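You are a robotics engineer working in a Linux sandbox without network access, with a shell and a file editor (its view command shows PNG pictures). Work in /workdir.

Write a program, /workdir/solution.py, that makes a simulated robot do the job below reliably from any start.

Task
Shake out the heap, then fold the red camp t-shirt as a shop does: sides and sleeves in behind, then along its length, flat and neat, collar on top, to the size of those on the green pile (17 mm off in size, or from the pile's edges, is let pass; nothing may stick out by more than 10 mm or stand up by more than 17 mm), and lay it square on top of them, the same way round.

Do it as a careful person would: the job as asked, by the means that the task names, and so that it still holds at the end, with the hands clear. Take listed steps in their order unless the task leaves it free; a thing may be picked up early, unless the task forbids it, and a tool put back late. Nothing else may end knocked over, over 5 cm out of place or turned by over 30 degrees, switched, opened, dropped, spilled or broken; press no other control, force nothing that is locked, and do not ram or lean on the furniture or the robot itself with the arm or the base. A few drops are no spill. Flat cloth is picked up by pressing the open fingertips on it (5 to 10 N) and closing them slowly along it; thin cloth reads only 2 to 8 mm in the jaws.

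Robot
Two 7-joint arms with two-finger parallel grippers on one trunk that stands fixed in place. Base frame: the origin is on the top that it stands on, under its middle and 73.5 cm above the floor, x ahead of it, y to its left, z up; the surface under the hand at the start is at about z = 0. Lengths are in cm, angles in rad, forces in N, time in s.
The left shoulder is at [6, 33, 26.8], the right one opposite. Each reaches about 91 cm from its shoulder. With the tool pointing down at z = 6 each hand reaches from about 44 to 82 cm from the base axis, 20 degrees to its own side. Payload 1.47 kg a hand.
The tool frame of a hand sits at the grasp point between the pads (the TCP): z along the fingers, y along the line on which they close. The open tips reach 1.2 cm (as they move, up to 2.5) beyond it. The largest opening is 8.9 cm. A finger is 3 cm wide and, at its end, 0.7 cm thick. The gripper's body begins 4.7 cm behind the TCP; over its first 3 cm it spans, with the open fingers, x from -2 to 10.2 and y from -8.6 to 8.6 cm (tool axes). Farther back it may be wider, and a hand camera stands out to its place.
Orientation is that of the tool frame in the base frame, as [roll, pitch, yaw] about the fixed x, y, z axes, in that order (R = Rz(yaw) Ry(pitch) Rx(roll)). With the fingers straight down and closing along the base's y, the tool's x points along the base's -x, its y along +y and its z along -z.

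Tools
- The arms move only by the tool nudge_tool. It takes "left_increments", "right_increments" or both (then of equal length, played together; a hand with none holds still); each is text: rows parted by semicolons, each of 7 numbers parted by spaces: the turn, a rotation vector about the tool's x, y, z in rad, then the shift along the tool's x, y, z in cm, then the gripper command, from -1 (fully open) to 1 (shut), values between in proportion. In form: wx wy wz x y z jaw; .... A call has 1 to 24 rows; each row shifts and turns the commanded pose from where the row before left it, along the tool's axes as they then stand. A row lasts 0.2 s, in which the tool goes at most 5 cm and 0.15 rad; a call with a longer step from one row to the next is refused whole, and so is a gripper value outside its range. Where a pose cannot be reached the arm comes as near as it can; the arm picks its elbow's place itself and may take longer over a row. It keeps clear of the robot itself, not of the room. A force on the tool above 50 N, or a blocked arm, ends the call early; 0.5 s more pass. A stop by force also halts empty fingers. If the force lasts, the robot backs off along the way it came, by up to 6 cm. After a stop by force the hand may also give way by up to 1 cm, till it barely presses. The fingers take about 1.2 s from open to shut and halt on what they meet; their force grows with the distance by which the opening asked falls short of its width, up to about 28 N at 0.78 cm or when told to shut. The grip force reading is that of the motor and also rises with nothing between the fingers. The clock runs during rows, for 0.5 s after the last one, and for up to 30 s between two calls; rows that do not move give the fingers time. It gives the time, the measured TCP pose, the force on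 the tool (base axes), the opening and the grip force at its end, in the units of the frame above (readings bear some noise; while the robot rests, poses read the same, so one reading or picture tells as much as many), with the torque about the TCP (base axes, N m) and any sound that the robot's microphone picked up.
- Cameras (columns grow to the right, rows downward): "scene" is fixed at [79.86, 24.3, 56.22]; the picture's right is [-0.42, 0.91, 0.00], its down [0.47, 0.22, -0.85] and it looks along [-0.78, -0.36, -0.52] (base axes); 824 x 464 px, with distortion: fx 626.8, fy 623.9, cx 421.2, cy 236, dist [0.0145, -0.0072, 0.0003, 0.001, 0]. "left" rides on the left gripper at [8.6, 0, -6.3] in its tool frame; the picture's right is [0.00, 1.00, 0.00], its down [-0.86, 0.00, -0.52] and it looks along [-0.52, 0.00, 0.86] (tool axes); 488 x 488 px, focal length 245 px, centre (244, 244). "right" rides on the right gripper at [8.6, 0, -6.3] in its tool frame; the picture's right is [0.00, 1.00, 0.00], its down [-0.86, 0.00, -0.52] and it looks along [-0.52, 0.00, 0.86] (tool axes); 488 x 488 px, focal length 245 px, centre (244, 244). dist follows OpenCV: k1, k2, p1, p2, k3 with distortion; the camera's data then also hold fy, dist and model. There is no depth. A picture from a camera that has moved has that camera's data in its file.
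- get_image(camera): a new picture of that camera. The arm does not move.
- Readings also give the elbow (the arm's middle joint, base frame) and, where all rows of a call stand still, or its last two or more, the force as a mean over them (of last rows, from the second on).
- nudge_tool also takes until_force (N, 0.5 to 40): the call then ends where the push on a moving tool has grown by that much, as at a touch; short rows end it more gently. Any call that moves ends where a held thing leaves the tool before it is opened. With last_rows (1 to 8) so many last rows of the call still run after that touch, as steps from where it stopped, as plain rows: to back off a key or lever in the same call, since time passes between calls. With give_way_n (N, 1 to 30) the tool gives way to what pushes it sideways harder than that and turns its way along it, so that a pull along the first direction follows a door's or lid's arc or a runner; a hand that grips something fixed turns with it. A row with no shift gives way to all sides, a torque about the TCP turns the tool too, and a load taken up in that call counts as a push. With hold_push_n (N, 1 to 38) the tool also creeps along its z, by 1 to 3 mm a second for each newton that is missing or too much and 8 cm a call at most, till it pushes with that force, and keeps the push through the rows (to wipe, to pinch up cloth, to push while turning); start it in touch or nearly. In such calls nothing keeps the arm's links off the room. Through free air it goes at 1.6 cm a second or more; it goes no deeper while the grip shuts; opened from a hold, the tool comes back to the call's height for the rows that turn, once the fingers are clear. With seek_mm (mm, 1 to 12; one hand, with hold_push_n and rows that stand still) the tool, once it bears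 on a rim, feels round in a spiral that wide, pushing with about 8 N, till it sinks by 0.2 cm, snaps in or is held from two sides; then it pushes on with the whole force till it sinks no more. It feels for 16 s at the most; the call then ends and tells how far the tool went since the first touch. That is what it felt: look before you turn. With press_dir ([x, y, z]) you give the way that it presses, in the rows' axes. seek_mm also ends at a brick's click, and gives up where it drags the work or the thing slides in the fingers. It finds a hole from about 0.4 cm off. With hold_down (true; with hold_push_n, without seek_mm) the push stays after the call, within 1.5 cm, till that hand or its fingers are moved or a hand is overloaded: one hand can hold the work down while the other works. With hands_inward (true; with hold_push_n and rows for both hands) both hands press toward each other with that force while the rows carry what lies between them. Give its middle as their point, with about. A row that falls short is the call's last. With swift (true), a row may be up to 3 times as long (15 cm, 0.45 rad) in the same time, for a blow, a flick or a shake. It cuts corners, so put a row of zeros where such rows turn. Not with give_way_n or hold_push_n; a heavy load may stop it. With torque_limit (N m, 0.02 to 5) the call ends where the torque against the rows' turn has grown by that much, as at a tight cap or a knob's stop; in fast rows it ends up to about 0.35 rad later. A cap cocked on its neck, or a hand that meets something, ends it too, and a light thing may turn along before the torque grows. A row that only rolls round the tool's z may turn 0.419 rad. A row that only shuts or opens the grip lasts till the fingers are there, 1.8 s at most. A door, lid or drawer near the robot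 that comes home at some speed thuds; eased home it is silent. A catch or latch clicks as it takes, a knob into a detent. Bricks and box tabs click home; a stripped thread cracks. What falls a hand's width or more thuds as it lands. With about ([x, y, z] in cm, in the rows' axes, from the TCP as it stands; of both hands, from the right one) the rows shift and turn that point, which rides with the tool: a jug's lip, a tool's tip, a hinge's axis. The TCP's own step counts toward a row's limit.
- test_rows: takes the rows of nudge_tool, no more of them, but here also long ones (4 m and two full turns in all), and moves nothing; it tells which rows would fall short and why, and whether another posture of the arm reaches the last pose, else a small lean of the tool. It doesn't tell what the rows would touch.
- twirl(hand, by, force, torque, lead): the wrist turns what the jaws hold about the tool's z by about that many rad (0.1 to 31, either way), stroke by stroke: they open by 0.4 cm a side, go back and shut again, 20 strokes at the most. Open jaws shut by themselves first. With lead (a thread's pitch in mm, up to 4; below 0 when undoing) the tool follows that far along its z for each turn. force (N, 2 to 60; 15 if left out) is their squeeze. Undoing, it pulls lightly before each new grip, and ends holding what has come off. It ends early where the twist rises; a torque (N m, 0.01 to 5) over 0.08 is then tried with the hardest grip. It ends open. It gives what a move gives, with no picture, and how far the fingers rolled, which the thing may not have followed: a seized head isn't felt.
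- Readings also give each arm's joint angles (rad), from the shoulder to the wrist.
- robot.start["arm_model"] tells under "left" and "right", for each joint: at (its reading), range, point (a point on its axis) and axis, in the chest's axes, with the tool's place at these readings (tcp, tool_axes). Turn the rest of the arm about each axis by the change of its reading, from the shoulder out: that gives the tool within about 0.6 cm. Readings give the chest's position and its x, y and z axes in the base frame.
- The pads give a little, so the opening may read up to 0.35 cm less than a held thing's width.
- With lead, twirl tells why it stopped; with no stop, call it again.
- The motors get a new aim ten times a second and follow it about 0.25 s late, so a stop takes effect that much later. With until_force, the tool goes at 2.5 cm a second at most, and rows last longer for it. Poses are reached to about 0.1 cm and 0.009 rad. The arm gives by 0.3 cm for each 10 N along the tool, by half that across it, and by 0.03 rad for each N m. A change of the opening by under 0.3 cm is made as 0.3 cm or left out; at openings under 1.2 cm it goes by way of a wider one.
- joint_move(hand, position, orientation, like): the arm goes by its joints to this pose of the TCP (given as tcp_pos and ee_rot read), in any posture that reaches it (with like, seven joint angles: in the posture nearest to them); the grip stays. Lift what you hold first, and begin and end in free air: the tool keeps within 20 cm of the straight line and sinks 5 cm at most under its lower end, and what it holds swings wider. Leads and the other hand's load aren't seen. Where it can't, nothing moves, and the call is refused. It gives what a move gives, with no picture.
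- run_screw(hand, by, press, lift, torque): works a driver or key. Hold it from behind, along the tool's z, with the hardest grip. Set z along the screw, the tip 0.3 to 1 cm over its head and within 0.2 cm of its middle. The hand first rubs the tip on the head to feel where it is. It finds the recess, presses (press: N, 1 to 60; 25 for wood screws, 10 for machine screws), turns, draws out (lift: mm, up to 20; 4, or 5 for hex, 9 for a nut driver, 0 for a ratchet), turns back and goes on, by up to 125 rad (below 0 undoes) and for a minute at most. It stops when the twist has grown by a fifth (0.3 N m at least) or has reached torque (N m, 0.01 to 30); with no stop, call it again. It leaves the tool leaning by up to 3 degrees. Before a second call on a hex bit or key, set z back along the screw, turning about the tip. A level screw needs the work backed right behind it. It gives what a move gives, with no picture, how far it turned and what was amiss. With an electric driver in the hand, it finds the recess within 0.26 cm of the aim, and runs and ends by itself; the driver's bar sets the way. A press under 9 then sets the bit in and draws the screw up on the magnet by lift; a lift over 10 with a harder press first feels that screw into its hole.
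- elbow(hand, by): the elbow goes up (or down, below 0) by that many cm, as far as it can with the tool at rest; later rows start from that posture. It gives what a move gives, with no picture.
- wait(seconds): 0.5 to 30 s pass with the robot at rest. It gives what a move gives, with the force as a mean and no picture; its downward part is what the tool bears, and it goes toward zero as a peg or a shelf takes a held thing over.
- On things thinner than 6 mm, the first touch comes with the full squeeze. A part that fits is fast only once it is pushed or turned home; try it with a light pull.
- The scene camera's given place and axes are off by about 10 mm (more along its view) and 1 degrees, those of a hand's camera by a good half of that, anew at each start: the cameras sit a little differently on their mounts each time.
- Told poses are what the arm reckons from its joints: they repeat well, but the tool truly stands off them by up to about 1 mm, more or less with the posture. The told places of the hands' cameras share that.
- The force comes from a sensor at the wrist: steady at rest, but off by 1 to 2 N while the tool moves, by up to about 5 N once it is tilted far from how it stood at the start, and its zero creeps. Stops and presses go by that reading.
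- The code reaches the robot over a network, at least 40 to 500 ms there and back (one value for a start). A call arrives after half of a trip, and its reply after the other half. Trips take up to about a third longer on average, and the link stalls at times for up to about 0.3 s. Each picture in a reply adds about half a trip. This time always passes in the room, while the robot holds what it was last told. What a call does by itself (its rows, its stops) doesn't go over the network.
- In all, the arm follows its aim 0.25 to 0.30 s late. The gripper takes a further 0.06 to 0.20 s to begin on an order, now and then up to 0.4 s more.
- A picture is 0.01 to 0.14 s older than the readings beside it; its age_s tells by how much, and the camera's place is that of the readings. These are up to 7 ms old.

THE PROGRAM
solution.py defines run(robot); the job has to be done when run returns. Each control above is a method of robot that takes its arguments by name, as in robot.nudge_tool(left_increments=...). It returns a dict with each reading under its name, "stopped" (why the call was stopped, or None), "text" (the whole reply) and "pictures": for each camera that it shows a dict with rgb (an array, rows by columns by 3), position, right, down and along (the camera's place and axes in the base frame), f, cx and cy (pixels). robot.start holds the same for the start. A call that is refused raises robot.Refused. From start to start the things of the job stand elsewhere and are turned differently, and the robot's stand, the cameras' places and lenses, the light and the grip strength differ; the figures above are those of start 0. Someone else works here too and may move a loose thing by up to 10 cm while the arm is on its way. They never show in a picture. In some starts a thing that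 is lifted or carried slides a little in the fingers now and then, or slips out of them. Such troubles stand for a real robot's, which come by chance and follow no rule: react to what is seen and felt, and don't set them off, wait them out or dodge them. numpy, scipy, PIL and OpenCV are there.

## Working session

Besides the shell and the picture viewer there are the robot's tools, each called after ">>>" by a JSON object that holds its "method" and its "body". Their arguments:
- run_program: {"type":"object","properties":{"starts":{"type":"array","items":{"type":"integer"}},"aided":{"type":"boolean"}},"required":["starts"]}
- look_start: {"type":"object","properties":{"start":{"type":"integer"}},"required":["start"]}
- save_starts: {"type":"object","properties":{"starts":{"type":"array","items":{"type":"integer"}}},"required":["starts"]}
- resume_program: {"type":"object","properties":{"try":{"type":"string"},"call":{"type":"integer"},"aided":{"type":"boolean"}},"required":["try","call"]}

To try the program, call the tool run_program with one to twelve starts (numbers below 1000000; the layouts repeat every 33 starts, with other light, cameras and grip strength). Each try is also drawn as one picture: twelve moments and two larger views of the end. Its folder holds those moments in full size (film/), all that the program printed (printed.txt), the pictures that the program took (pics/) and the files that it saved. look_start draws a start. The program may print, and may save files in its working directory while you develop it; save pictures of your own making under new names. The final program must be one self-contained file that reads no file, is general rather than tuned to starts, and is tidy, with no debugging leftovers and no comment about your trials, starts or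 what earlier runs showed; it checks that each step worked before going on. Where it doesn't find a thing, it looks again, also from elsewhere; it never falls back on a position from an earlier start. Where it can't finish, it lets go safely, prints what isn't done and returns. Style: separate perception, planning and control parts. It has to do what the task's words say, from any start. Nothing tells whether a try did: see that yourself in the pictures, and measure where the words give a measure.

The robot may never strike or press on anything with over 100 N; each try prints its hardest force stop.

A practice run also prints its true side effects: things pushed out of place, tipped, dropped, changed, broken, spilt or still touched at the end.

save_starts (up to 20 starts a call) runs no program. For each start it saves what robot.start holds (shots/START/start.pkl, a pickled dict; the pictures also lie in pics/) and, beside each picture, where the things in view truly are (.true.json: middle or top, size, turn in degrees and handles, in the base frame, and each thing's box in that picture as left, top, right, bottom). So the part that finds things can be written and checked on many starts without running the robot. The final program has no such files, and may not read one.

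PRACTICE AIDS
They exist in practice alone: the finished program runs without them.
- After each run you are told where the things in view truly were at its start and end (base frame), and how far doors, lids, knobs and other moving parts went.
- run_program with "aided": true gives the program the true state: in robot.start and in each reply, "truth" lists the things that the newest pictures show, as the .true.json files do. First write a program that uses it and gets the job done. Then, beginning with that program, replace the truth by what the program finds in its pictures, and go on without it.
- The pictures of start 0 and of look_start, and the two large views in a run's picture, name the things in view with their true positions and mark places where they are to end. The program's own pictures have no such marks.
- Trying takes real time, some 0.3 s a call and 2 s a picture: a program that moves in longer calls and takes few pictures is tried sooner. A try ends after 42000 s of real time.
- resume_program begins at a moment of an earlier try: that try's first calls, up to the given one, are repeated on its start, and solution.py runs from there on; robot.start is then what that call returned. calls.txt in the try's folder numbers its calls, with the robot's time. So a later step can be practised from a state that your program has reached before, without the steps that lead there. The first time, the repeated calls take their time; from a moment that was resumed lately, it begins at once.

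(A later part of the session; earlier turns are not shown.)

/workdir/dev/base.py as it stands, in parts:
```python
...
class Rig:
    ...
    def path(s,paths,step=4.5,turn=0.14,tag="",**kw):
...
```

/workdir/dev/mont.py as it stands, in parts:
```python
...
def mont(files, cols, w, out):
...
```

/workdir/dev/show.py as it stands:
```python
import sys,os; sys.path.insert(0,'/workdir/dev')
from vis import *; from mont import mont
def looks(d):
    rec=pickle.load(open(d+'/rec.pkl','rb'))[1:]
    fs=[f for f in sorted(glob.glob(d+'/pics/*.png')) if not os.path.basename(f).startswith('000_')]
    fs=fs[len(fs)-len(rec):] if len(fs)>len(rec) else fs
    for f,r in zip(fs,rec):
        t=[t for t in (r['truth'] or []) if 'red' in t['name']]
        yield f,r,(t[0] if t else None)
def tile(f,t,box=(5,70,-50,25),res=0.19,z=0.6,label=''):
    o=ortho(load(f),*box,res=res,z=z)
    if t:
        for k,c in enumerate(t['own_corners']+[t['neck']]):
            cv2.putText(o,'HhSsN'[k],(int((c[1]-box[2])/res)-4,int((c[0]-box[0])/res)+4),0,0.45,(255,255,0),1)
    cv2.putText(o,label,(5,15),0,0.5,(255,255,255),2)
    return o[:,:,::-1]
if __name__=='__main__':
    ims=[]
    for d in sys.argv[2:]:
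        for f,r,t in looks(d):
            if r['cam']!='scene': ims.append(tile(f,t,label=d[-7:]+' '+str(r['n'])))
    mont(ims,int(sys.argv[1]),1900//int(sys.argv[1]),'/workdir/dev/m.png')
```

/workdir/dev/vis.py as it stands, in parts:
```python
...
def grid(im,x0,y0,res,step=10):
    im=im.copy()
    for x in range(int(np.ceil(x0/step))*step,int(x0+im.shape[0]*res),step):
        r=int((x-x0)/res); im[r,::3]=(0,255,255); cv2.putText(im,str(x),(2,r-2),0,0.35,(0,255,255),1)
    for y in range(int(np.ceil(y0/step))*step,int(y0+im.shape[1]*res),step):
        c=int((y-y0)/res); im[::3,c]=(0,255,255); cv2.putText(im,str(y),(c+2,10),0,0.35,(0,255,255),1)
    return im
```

View /workdir/dev/m2.png

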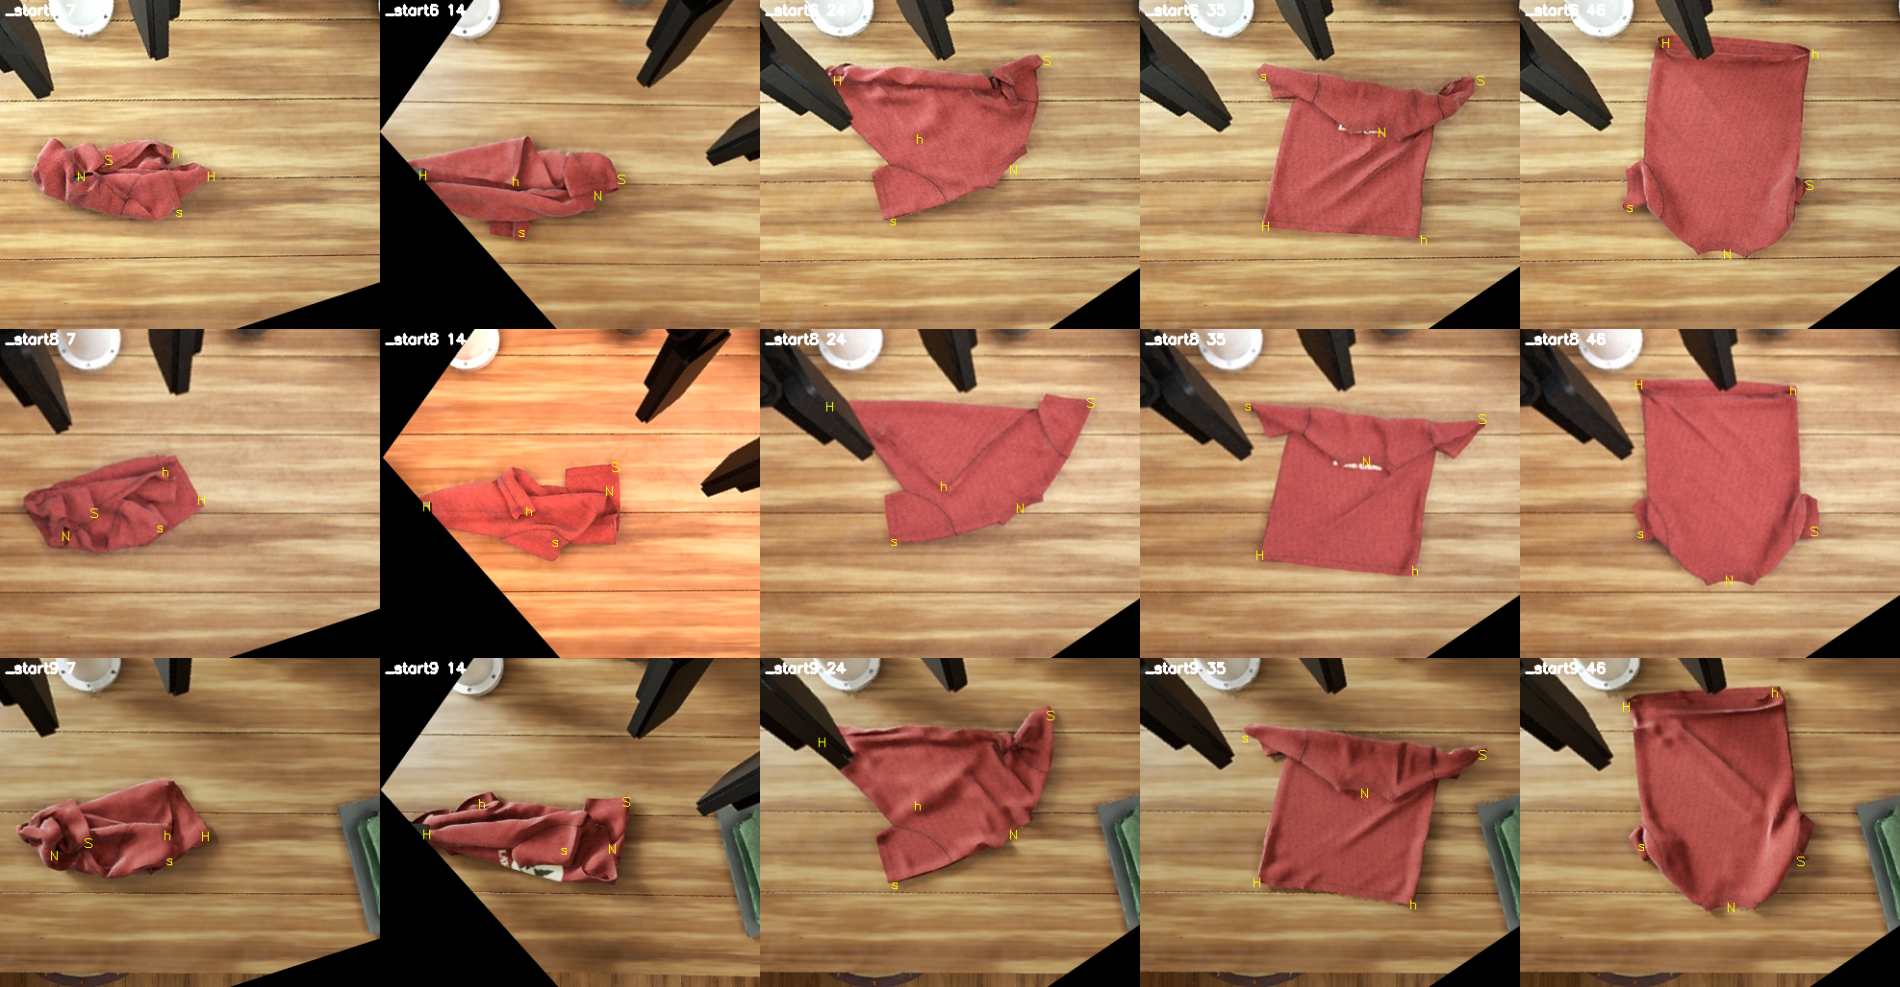

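View /workdir/dev/m.png

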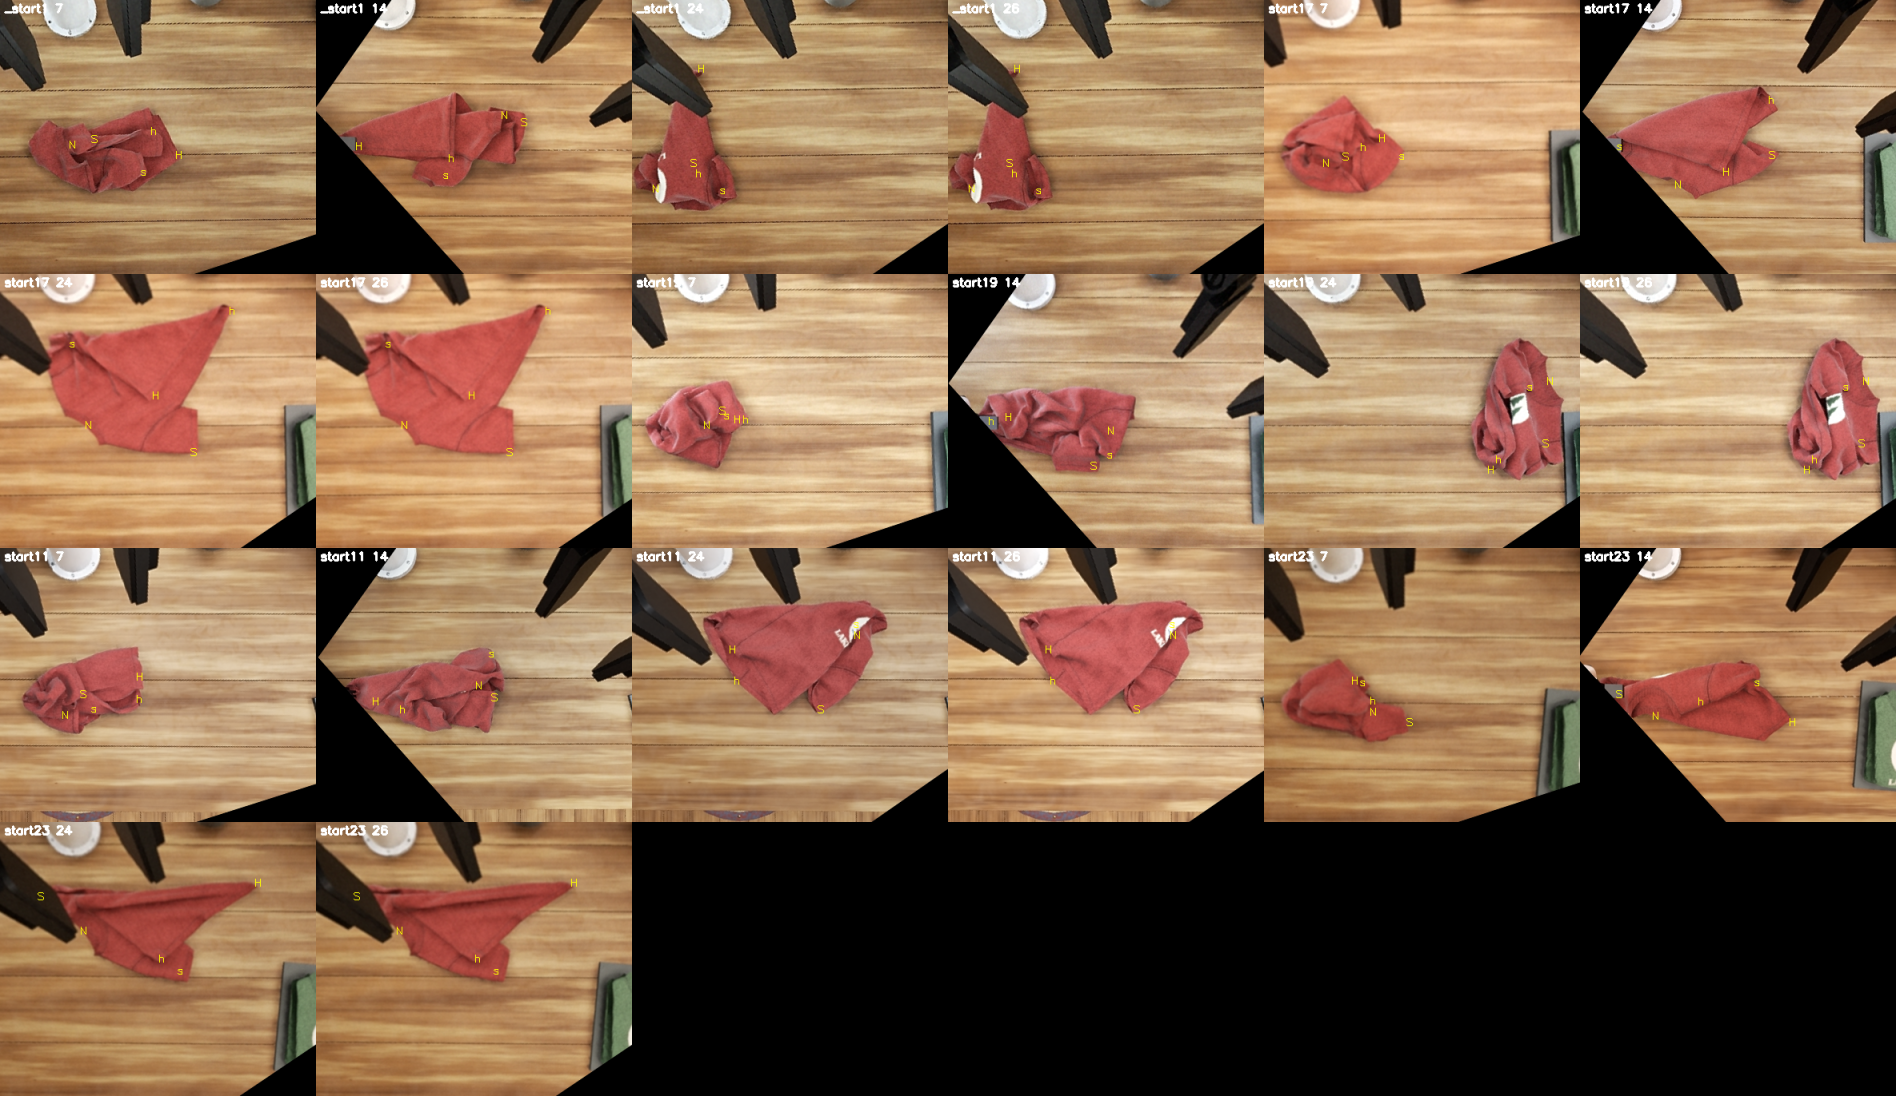

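```bash
cd /workdir && for s in 1 19; do sed -n '15,21p' runs/008_start$s/log.txt | cut -c1-250; done; grep -h -E "pinch|width" runs/008_start{8,9,17,11,23}/log.txt | cut -c1-150; python3 - <<'E'
import sys; sys.path.insert(0,'dev')
from show import *
ims=[]
for s,ns in ((8,(24,35,46)),(6,(24,35,46))):
    for f,r,t in looks(f'runs/008_start{s}'):
        if r['n'] in ns:
            o=tile(f,t,box=(10,60,-42,18),res=0.095,z=0.4)
            ims.append(grid(o,10,-42,0.095,10)); print(s,r['n'],t['own_corners'],t['neck'],t['top_z'])
mont(ims,3,632,'dev/m.png')
E
```

```text
[15] approach t=51.0 real=571 | l [33.69, -2.1, 2.99] F[-0.3, 0.0, 0.2] g4.0 e53 | r [39.8, -42.06, 4.02] F[-0.2, 0.3, 0.0] g0.36 e56 
[16] pinch t=60.3 real=709 | l [33.78, -2.24, 2.8] F[-1.4, -0.9, 6.1] g0.64 e53 | r [39.8, -42.06, 4.02] F[-0.3, 0.4, -0.3] g0.36 e56 
[17] lift2 t=63.7 real=755 | l [48.0, 9.35, 41.85] F[-0.3, -0.3, -0.1] g0.6 e56 | r [47.98, -29.83, 42.05] F[-0.2, 0.5, -0.5] g0.36 e56 
[18] stretch t=66.5 real=795 | l [47.92, 15.14, 41.82] F[-0.2, 0.1, 0.0] g0.0 e56 | r [47.95, -35.62, 42.09] F[-0.3, 0.0, -0.5] g0.36 e57 STOP stopped in row 12 (left hand): the held thing left the tool; the commanded pose is now the measured one
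width 50.76072694514924
[19] look scene hung {'own_corners': [[48.0, -33.6, 39.8], [50.8, -44.1, 12.4], [47.9, -38.3, 0.8], [59.0, -47.0, 10.1]], 'neck': [46.1, -56.2, 2.2], 'lies_open': 0.19, 'top_z': 41.2}
[20] shake t=68.9 real=815 | l [47.93, 15.17, 41.78] F[-0.4, 0.0, -0.2] g0.0 e56 | r [47.99, -35.52, 42.07] F[-0.4, 0.0, -0.8] g0.36 e56 
[15] approach t=47.8 real=622 | l [35.57, -7.19, 2.95] F[0.1, 0.6, 0.5] g4.0 e51 | r [39.85, -42.12, 4.12] F[0.0, 0.8, 2.1] g0.56 e56 
[16] pinch t=57.2 real=786 | l [35.68, -7.31, 2.89] F[-1.0, -1.2, 5.5] g0.44 e51 | r [39.85, -42.13, 4.12] F[0.0, 1.2, 1.7] g0.56 e56 
[17] lift2 t=60.6 real=828 | l [48.04, 6.96, 41.68] F[0.3, -0.4, -0.4] g0.28 e55 | r [47.94, -27.15, 41.92] F[0.1, 0.6, -0.4] g0.56 e57 
[18] stretch t=63.1 real=855 | l [48.13, 11.48, 41.69] F[0.7, -0.2, -0.4] g0.28 e56 | r [48.0, -31.63, 41.89] F[0.4, 0.3, -0.2] g0.0 e56 STOP stopped in row 10 (right hand): the held thing left the tool; the commanded pose is now the measured one
width 43.11065993463797
[19] look scene hung {'own_corners': [[53.0, 12.6, 3.2], [51.5, 12.2, 0.2], [43.0, 12.0, 4.4], [54.5, 10.0, 30.6]], 'neck': [44.5, 14.8, 29.4], 'lies_open': 0.11, 'top_z': 40.9}
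[20] shake t=65.5 real=877 | l [48.09, 11.49, 41.64] F[0.2, 0.3, -0.9] g0.28 e56 | r [48.02, -31.55, 41.89] F[0.1, 0.2, -0.2] g0.0 e56 
[9] pinch t=32.7 real=371 | l [31.99, 32.98, 39.97] F[0.1, 0.2, -0.1] g4.0 e52 | r [39.64, -11.93, 2.72] F[-1.0, -0.2, 6.0] g0.4 e55 
[16] pinch t=57.3 real=700 | l [34.8, -4.79, 2.86] F[0.5, -0.3, 5.5] g0.68 e52 | r [40.22, -42.0, 3.89] F[-0.3, 0.2, 0.5] g0.36 e56 
width 48.16146281001025
[27] pinch t=87.4 real=949 | l [20.88, 13.43, 2.76] F[-1.1, 0.2, 7.7] g0.36 e56 | r [45.82, -22.49, 2.72] F[-0.1, -0.6, 4.4] g0.4 e54 
width 49.08008353701123
[38] pinch t=123.1 real=1166 | l [51.76, 2.72, 2.78] F[-1.5, -0.1, 6.6] g0.68 e49 | r [49.12, -24.96, 2.71] F[-1.5, 0.6, 5.9] g0.72 e54 
width 30.931281900367466
[9] pinch t=32.1 real=363 | l [31.96, 33.05, 40.01] F[0.2, -0.7, -0.2] g4.0 e53 | r [40.5, -10.25, 2.67] F[0.2, -0.9, 6.4] g0.36 e54 
[16] pinch t=56.5 real=680 | l [34.84, -2.57, 2.69] F[0.2, 0.4, 6.0] g0.6 e52 | r [40.04, -42.15, 4.13] F[0.0, 0.4, 0.5] g0.36 e56 
width 49.00173160205667
[27] pinch t=83.5 real=909 | l [17.85, 5.83, 2.67] F[-0.8, -0.4, 5.8] g0.4 e47 | r [48.35, -22.99, 2.68] F[-1.4, -0.9, 6.2] g0.4 e54 
width 49.730700779297294
[38] pinch t=118.3 real=1136 | l [52.61, 2.76, 2.67] F[0.1, -1.5, 5.6] g0.32 e48 | r [48.75, -25.52, 2.66] F[-2.0, -0.1, 7.0] g0.68 e48 
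width 32.761297288111166
[9] pinch t=36.2 real=418 | l [32.02, 32.97, 40.0] F[0.2, -0.2, 0.0] g4.0 e52 | r [41.47, -18.86, 2.71] F[-0.7, -0.1, 5.5] g0.36 e55 
[16] pinch t=57.2 real=707 | l [30.31, -5.41, 2.83] F[-0.3, -0.4, 5.3] g0.24 e53 | r [39.77, -42.0, 3.91] F[-0.2, 0.2, 0.4] g0.36 e55 
width 47.95240348512262
[9] pinch t=34.1 real=382 | l [32.01, 32.95, 40.05] F[0.1, -0.1, 0.0] g3.96 e53 | r [30.68, -18.77, 3.03] F[0.3, 0.3, 5.4] g0.24 e56 
[16] pinch t=59.5 real=712 | l [35.73, -7.73, 3.01] F[-1.1, -0.6, 6.2] g0.72 e51 | r [39.81, -41.79, 3.85] F[-0.4, 0.5, 0.8] g0.24 e56 
width 40.952590882629146
[9] pinch t=36.2 real=406 | l [32.0, 33.02, 40.09] F[0.2, -0.3, 0.2] g4.0 e53 | r [47.5, -17.29, 2.75] F[0.2, 0.1, 5.8] g0.39 e53 
[16] pinch t=62.7 real=767 | l [45.71, -2.12, 2.69] F[1.1, -0.4, 5.7] g0.48 e50 | r [39.86, -42.12, 4.08] F[0.0, 0.4, 0.9] g0.36 e56 
width 49.49046877935185
8 24 [[20.4, -36.5, 1.0], [36.3, -13.9, 1.4], [19.8, 15.3, 0.8], [47.1, -23.5, 0.8]] [40.6, 1.2, 0.2] 2.0
8 35 [[49.9, -26.5, 0.3], [52.9, 4.2, 1.2], [23.0, 17.5, 0.7], [20.3, -28.7, 1.2]] [31.3, -5.5, 0.7] 2.4
8 46 [[16.1, -26.8, 1.1], [17.3, 3.8, 2.2], [45.1, 8.1, 0.3], [45.5, -26.2, 0.1]] [54.8, -8.8, 0.3] 3.3
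6 24 [[21.0, -34.9, 3.0], [32.6, -18.6, 0.2], [17.0, 6.5, 1.1], [48.8, -23.6, 0.5]] [38.8, -0.2, 0.3] 4.5
6 35 [[50.0, -25.4, 0.2], [52.6, 5.9, 0.9], [21.0, 17.2, 1.0], [20.1, -25.6, 0.6]] [31.3, -2.5, 1.2] 3.2
6 46 [[13.6, -21.5, 2.2], [15.8, 8.3, 1.6], [41.7, 7.1, 0.1], [46.1, -28.3, 0.1]] [55.4, -9.3, 0.2] 3.4
```

View /workdir/dev/m.png

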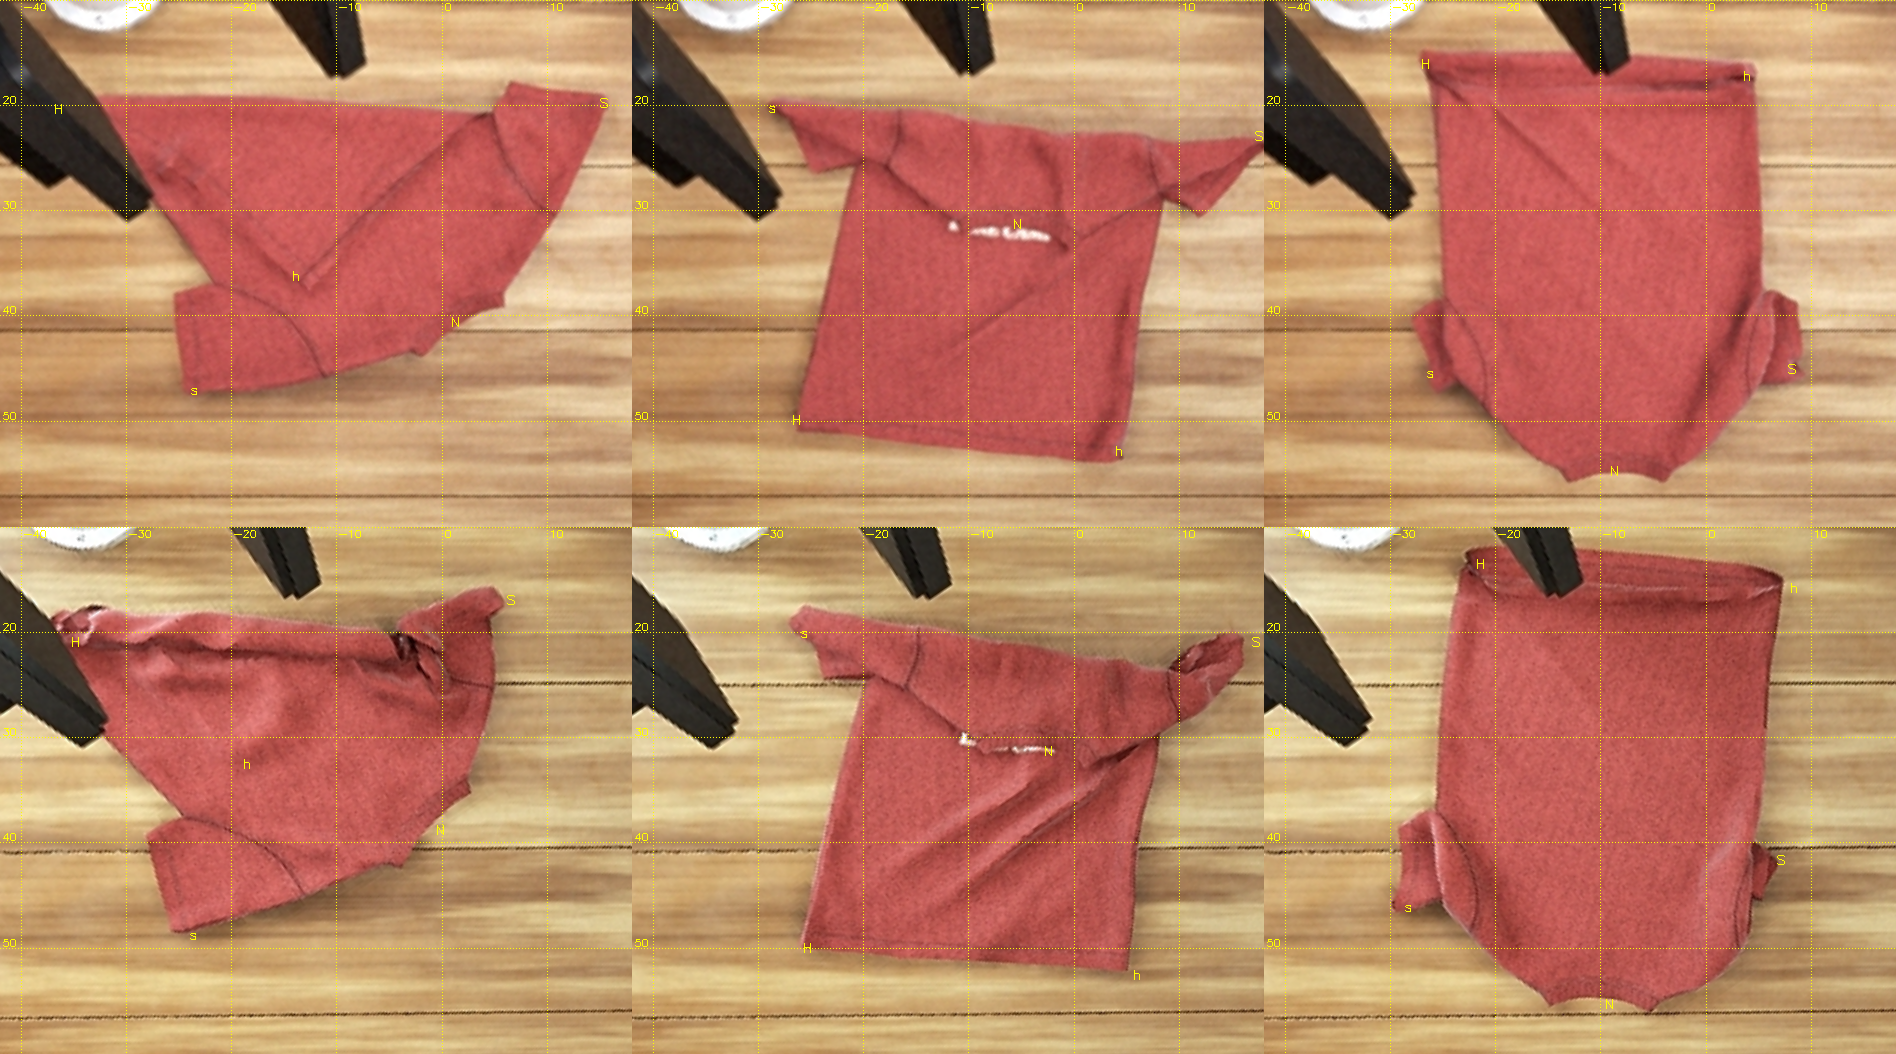

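```bash
cd /workdir && for s in 1 6 17 19 11 23 8 9; do awk '{split($3,a,"="); if(a[1]=="t"){ if($2=="top"||$2=="pinch") printf "%s %.1f %s %s| ",$2,a[2]-p,$12,$23; p=a[2]}} END{print ""}' runs/008_start$s/log.txt; done; for s in 1 6 17 19 11 23 29 8 9 10 16 22; do grep -v truth runs/007_start$s/printed.txt | awk '{split($3,a,"="); if(a[1]=="t"){ if($2=="top"||$2=="close") printf "%s %.1f %s| ",$2,a[2]-p,$NF; p=a[2]}} END{print ""}' ; done
```

```text
top 3.6 0.0] g3.96| top 7.8 0.0] g0.4| pinch 9.2 0.2] g0.36| pinch 9.3 6.1] g0.36| 
top 3.7 0.1] g3.96| top 8.0 0.2] g0.4| pinch 8.6 0.3] g0.6| pinch 9.0 5.8] g0.6| pinch 9.0 6.2] g0.48| pinch 10.9 5.7] g0.48| 
top 3.7 -0.1] g3.92| top 11.7 0.0] g0.43| pinch 4.8 0.0] g0.36| pinch 4.7 5.3] g0.36| 
top 3.6 0.0] g4.0| top 4.3 -0.3] g0.4| pinch 9.3 -0.3] g0.68| pinch 9.4 5.5] g0.56| 
top 3.7 -0.1] g4.0| top 8.1 0.0] g0.53| pinch 4.8 0.0] g0.24| pinch 8.8 6.2] g0.24| 
top 3.8 0.1] g3.95| top 8.1 0.1] g0.39| pinch 5.0 0.2] g0.39| pinch 9.3 5.7] g0.36| 
top 3.7 0.3] g4.0| top 7.8 0.0] g0.52| pinch 5.0 -0.1] g0.4| pinch 9.4 5.5] g0.36| pinch 5.4 7.7] g0.4| pinch 9.1 6.6] g0.72| 
top 3.7 -0.1] g4.0| top 7.7 -0.1] g0.52| pinch 4.6 -0.2] g0.36| pinch 9.3 6.0] g0.36| pinch 4.9 5.8] g0.4| pinch 9.9 5.6] g0.68| 
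top 16.2 g0.48| close 2.9 g0.64| close 2.6 g0.4| 
top 12.6 g0.48| close 7.0 g0.44| close 11.2 g0.33| 
top 16.4 g0.36| close 2.9 g0.36| close 2.5 g0.64| 
top 16.2 g0.4| close 6.8 g0.48| close 6.8 g0.32| 
top 16.6 g0.4| close 7.4 g0.43| close 3.1 g0.4| 
top 13.5 g0.48| close 2.5 g0.56| close 3.0 g0.59| 
top 12.6 g0.45| close 2.5 g0.72| close 3.1 g0.35| 
top 12.7 g0.4| close 7.2 g0.36| close 7.6 g0.36| 
top 13.0 g0.48| close 2.8 g0.4| close 3.1 g0.4| 
top 12.6 g0.4| close 3.1 g0.35| close 2.9 g0.4| 
top 12.5 g0.47| close 7.3 g0.36| close 4.3 g0.15| 
top 13.2 g0.39| close 2.9 g0.36| close 7.5 g0.45| 
```

```bash
cd /workdir; ls; ls dev runs; cat mk.sh; cat dev/lib.py; cat dev/spy.py
```

```text
__pycache__
dev
mk.sh
pics
runs
shots
solution.py
start0
dev:
base.py
e1.py
e2.py
e3.py
e4.py
e5.py
lib.py
m.png
m2.png
mont.py
perc.py
show.py
spy.py
t1.py
t2.py
tab.py
vis.py

runs:
002_start1
004_start1
005_start1
006_start1
006_start17
006_start19
006_start6
007_start1
007_start10
007_start11
007_start16
007_start17
007_start19
007_start22
007_start23
007_start29
007_start6
007_start8
007_start9
008_start1
008_start11
008_start17
008_start19
008_start23
008_start6
008_start8
008_start9
#!/bin/bash
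cat "$@" > /workdir/solution.py && python3 -m py_compile /workdir/solution.py && date
import math
from dataclasses import dataclass, replace
import cv2
import numpy as np
from scipy.spatial.transform import Rotation

HANDS=("left","right")
SHOULDER={"left":np.array([6.,33.]),"right":np.array([6.,-33.])}
DOWN=np.diag([-1.,1.,-1.])
def unit(v): return np.asarray(v,float)/(np.linalg.norm(v)+1e-9)
def perp(v): return np.array([-v[1],v[0]])
def heading(v): return math.atan2(v[1],v[0])
def direction(a): return np.array([math.cos(a),math.sin(a)])
def other(h): return "left" if h=="right" else "right"
rad=math.radians
@dataclass
class Pose:
    pos: np.ndarray
    yaw: float
    lean: np.ndarray   # horizontal way in which the fingers lean, rad
    gap: float
    def rot(s):
        return Rotation.from_rotvec([s.lean[1],-s.lean[0],0]).as_matrix()@Rotation.from_rotvec([0,0,s.yaw]).as_matrix()@DOWN
    def blend(s,o,t):
        return Pose(s.pos+(o.pos-s.pos)*t,s.yaw+(o.yaw-s.yaw)*t,s.lean+(o.lean-s.lean)*t,s.gap+(o.gap-s.gap)*t)
def reach_lean(h,pos):
    d=np.asarray(pos[:2])-SHOULDER[h]; r=np.linalg.norm(d)
    for deg in sorted(range(-20,76),key=abs):
        b=rad(deg); w=math.hypot(r-24.7*math.sin(b)-7.6*math.cos(b),pos[2]+24.7*math.cos(b)-7.6*math.sin(b)-26.8)
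        if 13<w<62: return unit(d)*b
    return unit(d)*rad(60)
def mid_yaw(h,xy): return heading(np.asarray(xy[:2])-SHOULDER[h])+(math.pi if h=="left" else -math.pi)
def near_angle(a,ref,period): return a+period*round((ref-a)/period)
def P(h,pos,yaw,gap,lean=None):
    pos=np.array(pos,float)
    return Pose(pos,yaw,reach_lean(h,pos) if lean is None else np.array(lean,float),gap)
class Arms:
    def __init__(s,robot):
        s.robot=robot; s.reply=robot.start; s.aim={}
        for h in HANDS:
            gap=s.reply[h+"_finger_gap"]; p=s.measured(h,None); p.gap=gap if gap>1.5 else 0.; s.aim[h]=p
    def measured(s,h,ref):
        pos=np.array(s.reply[h+"_tcp_pos"],float); R=Rotation.from_euler("xyz",s.reply[h+"_ee_rot"]).as_matrix()
        z=R[:,2]; lean=unit(z[:2])*math.acos(min(1,-z[2]))
        flat=Rotation.from_rotvec([lean[1],-lean[0],0]).as_matrix().T@R
        yaw=near_angle(heading(-flat[:2,0]),mid_yaw(h,pos) if ref is None else ref.yaw,2*math.pi)
        return Pose(pos,yaw,lean,ref.gap if ref else 0.)
    def gap(s,h): return s.reply[h+"_finger_gap"]
    def force(s,h): return np.array(s.reply[h+"_wrist_force"])
    def move(s,legs,step=4.8,turn=0.145,tag="",**kw):
        "legs: list of dicts hand->Pose, with optional 'rows'"
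        hands=[h for h in HANDS if any(h in l for l in legs)]
        track={h:[s.measured(h,s.aim[h])] for h in hands}
        for leg in legs:
            a={h:track[h][-1] for h in hands}; b={h:leg.get(h,a[h]) for h in hands}
            n=max([leg.get("rows",1)]+[math.ceil(max(np.linalg.norm(b[h].pos-a[h].pos)/step,
                 (abs(b[h].yaw-a[h].yaw)+np.linalg.norm(b[h].lean-a[h].lean))/turn)-1e-6) for h in hands])
            for h in hands: track[h]+=[a[h].blend(b[h],(i+1)/n) for i in range(n)]
        rows={h:[s.row(a,b) for a,b in zip(track[h],track[h][1:])] for h in hands}
        N=len(rows[hands[0]]); k=math.ceil(N/24); per=math.ceil(N/k)
        for i in range(0,N,per):
            s.robot.tag=tag
            s.reply=s.robot.nudge_tool(**{h+"_increments":";".join(rows[h][i:i+per]) for h in hands},**kw)
            for h in hands: s.aim[h]=s.measured(h,track[h][min(i+per,N)])
            if s.reply["stopped"]: return False
        return True
    @staticmethod
    def row(a,b):
        R=a.rot()
        v=[*Rotation.from_matrix(R.T@b.rot()).as_rotvec(),*(R.T@(b.pos-a.pos)),np.clip(1-2*b.gap/8.9,-1,1)]
        return " ".join(f"{x:.5f}" for x in v)
    def look(s,h): return s.robot.get_image(camera=h)["pictures"][h]
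def project(p,Q):
    q=np.asarray(Q,float)-p['position']
    z=q@p['along']; zz=np.where(z>1e-3,z,np.nan)
    return np.stack([p['cx']+p['f']*(q@p['right'])/zz-0.5,p['cy']+p['f']*(q@p['down'])/zz-0.5],-1)
X0,X1,Y0,Y1,RES=-10,80,-70,70,0.25
def ortho(p,img,z=0):
    X,Y=np.meshgrid(np.arange(X0,X1,RES),np.arange(Y0,Y1,RES),indexing='ij')
    uv=np.nan_to_num(project(p,np.stack([X,Y,np.full_like(X,z)],-1)),nan=-10).astype(np.float32)
    return cv2.remap(img,uv[...,0],uv[...,1],cv2.INTER_LINEAR)
def redness(rgb):
    l=np.log(cv2.GaussianBlur(rgb.astype(np.float32),(0,0),0.7)+6)
    return l[...,0]+l[...,2]-2*l[...,1]
def red_mask(p,z=0.6):
    f=redness(p['rgb']); f-=np.median(f[:280])
    m=((f>0.5)&(p['rgb'][...,0]>35)).astype(np.float32)
    o=(ortho(p,m,z)>0.5).astype(np.uint8)
    o=cv2.morphologyEx(o,cv2.MORPH_CLOSE,np.ones((5,5),np.uint8))
    n,lab,st,_=cv2.connectedComponentsWithStats(o)
    return lab==1+np.argmax(st[1:,4])
def cells(m):
    i,j=np.nonzero(m); return np.stack([X0+i*RES,Y0+j*RES],1)
def view_pose(h,xy,height=56,yaw=None,gap=4.):
    "the hand's camera looks down on xy"
    yaw=mid_yaw(h,xy) if yaw is None else yaw
    cam=-direction(yaw); lean=cam*rad(18)
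    p=Pose(np.zeros(3),yaw,lean,gap)
    p.pos=np.array([*xy,height])-p.rot()@np.array([8.6,0,-6.3])
    return p
def pinch(A,targets,gap=4.,push=6,top=9):
    "targets: hand -> (xy,yaw)"
    A.move([{h:P(h,[*xy,top],yaw,gap) for h,(xy,yaw) in targets.items()},
            {**{h:P(h,[*xy,3.0],yaw,gap) for h,(xy,yaw) in targets.items()},"rows":3}],tag="approach")
    now={h:A.measured(h,A.aim[h]) for h in targets}
    A.move([{**now,"rows":4},{**{h:replace(p,gap=0.,pos=p.pos+[0.07,0,0]) for h,p in now.items()},"rows":7},{"rows":1}],hold_push_n=push,tag="pinch")
import pickle as _pk, time as _tm
class Spy:
    "development wrapper: logs calls and truth to files"
    def __init__(s,robot):
        s.r=robot; s.start=robot.start; s.Refused=robot.Refused; s.tag=""; s.n=0; s.t0=_tm.time(); s.f=open("log.txt","w"); s.rec=[]; s.truth=None
        s.take(robot.start); s.rec.append(dict(n=0,kind="start",truth=robot.start.get("truth"),pics=s.meta(robot.start)))
    def take(s,rep):
        for t in rep.get("truth") or []:
            if "red" in t["name"]: s.truth=t
    def meta(s,rep): return {c:{k:v for k,v in p.items() if k!="rgb"} for c,p in rep.get("pictures",{}).items()}
    def log(s,*a): print(*a,file=s.f,flush=True)
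    def __getattr__(s,name):
        fn=getattr(s.r,name)
        def call(**kw):
            rep=fn(**kw); s.n+=1; s.take(rep)
            if name=="get_image":
                s.log(f"[{s.n}] look {kw['camera']} {s.tag}",s.truth and {k:s.truth[k] for k in("own_corners","neck","lies_open","top_z")})
                s.rec.append(dict(n=s.n,kind="look",tag=s.tag,cam=kw["camera"],truth=rep.get("truth"),pics=s.meta(rep)))
                _pk.dump(s.rec,open("rec.pkl","wb"))
            elif "t" in rep:
                s.log(f"[{s.n}] {s.tag} t={rep['t']} real={_tm.time()-s.t0:.0f}",*[f"| {h[0]} {rep[h+'_tcp_pos']} F{rep[h+'_wrist_force']} g{rep[h+'_finger_gap']} e{rep[h+'_elbow'][2]:.0f}" for h in ("left","right")],
                      "STOP "+str(rep["stopped"])[:150] if rep["stopped"] else "",*[l[:200] for l in rep["text"].split("\n") if "short" in l or "sound" in l or "slid" in l])
            return rep
        return call
```

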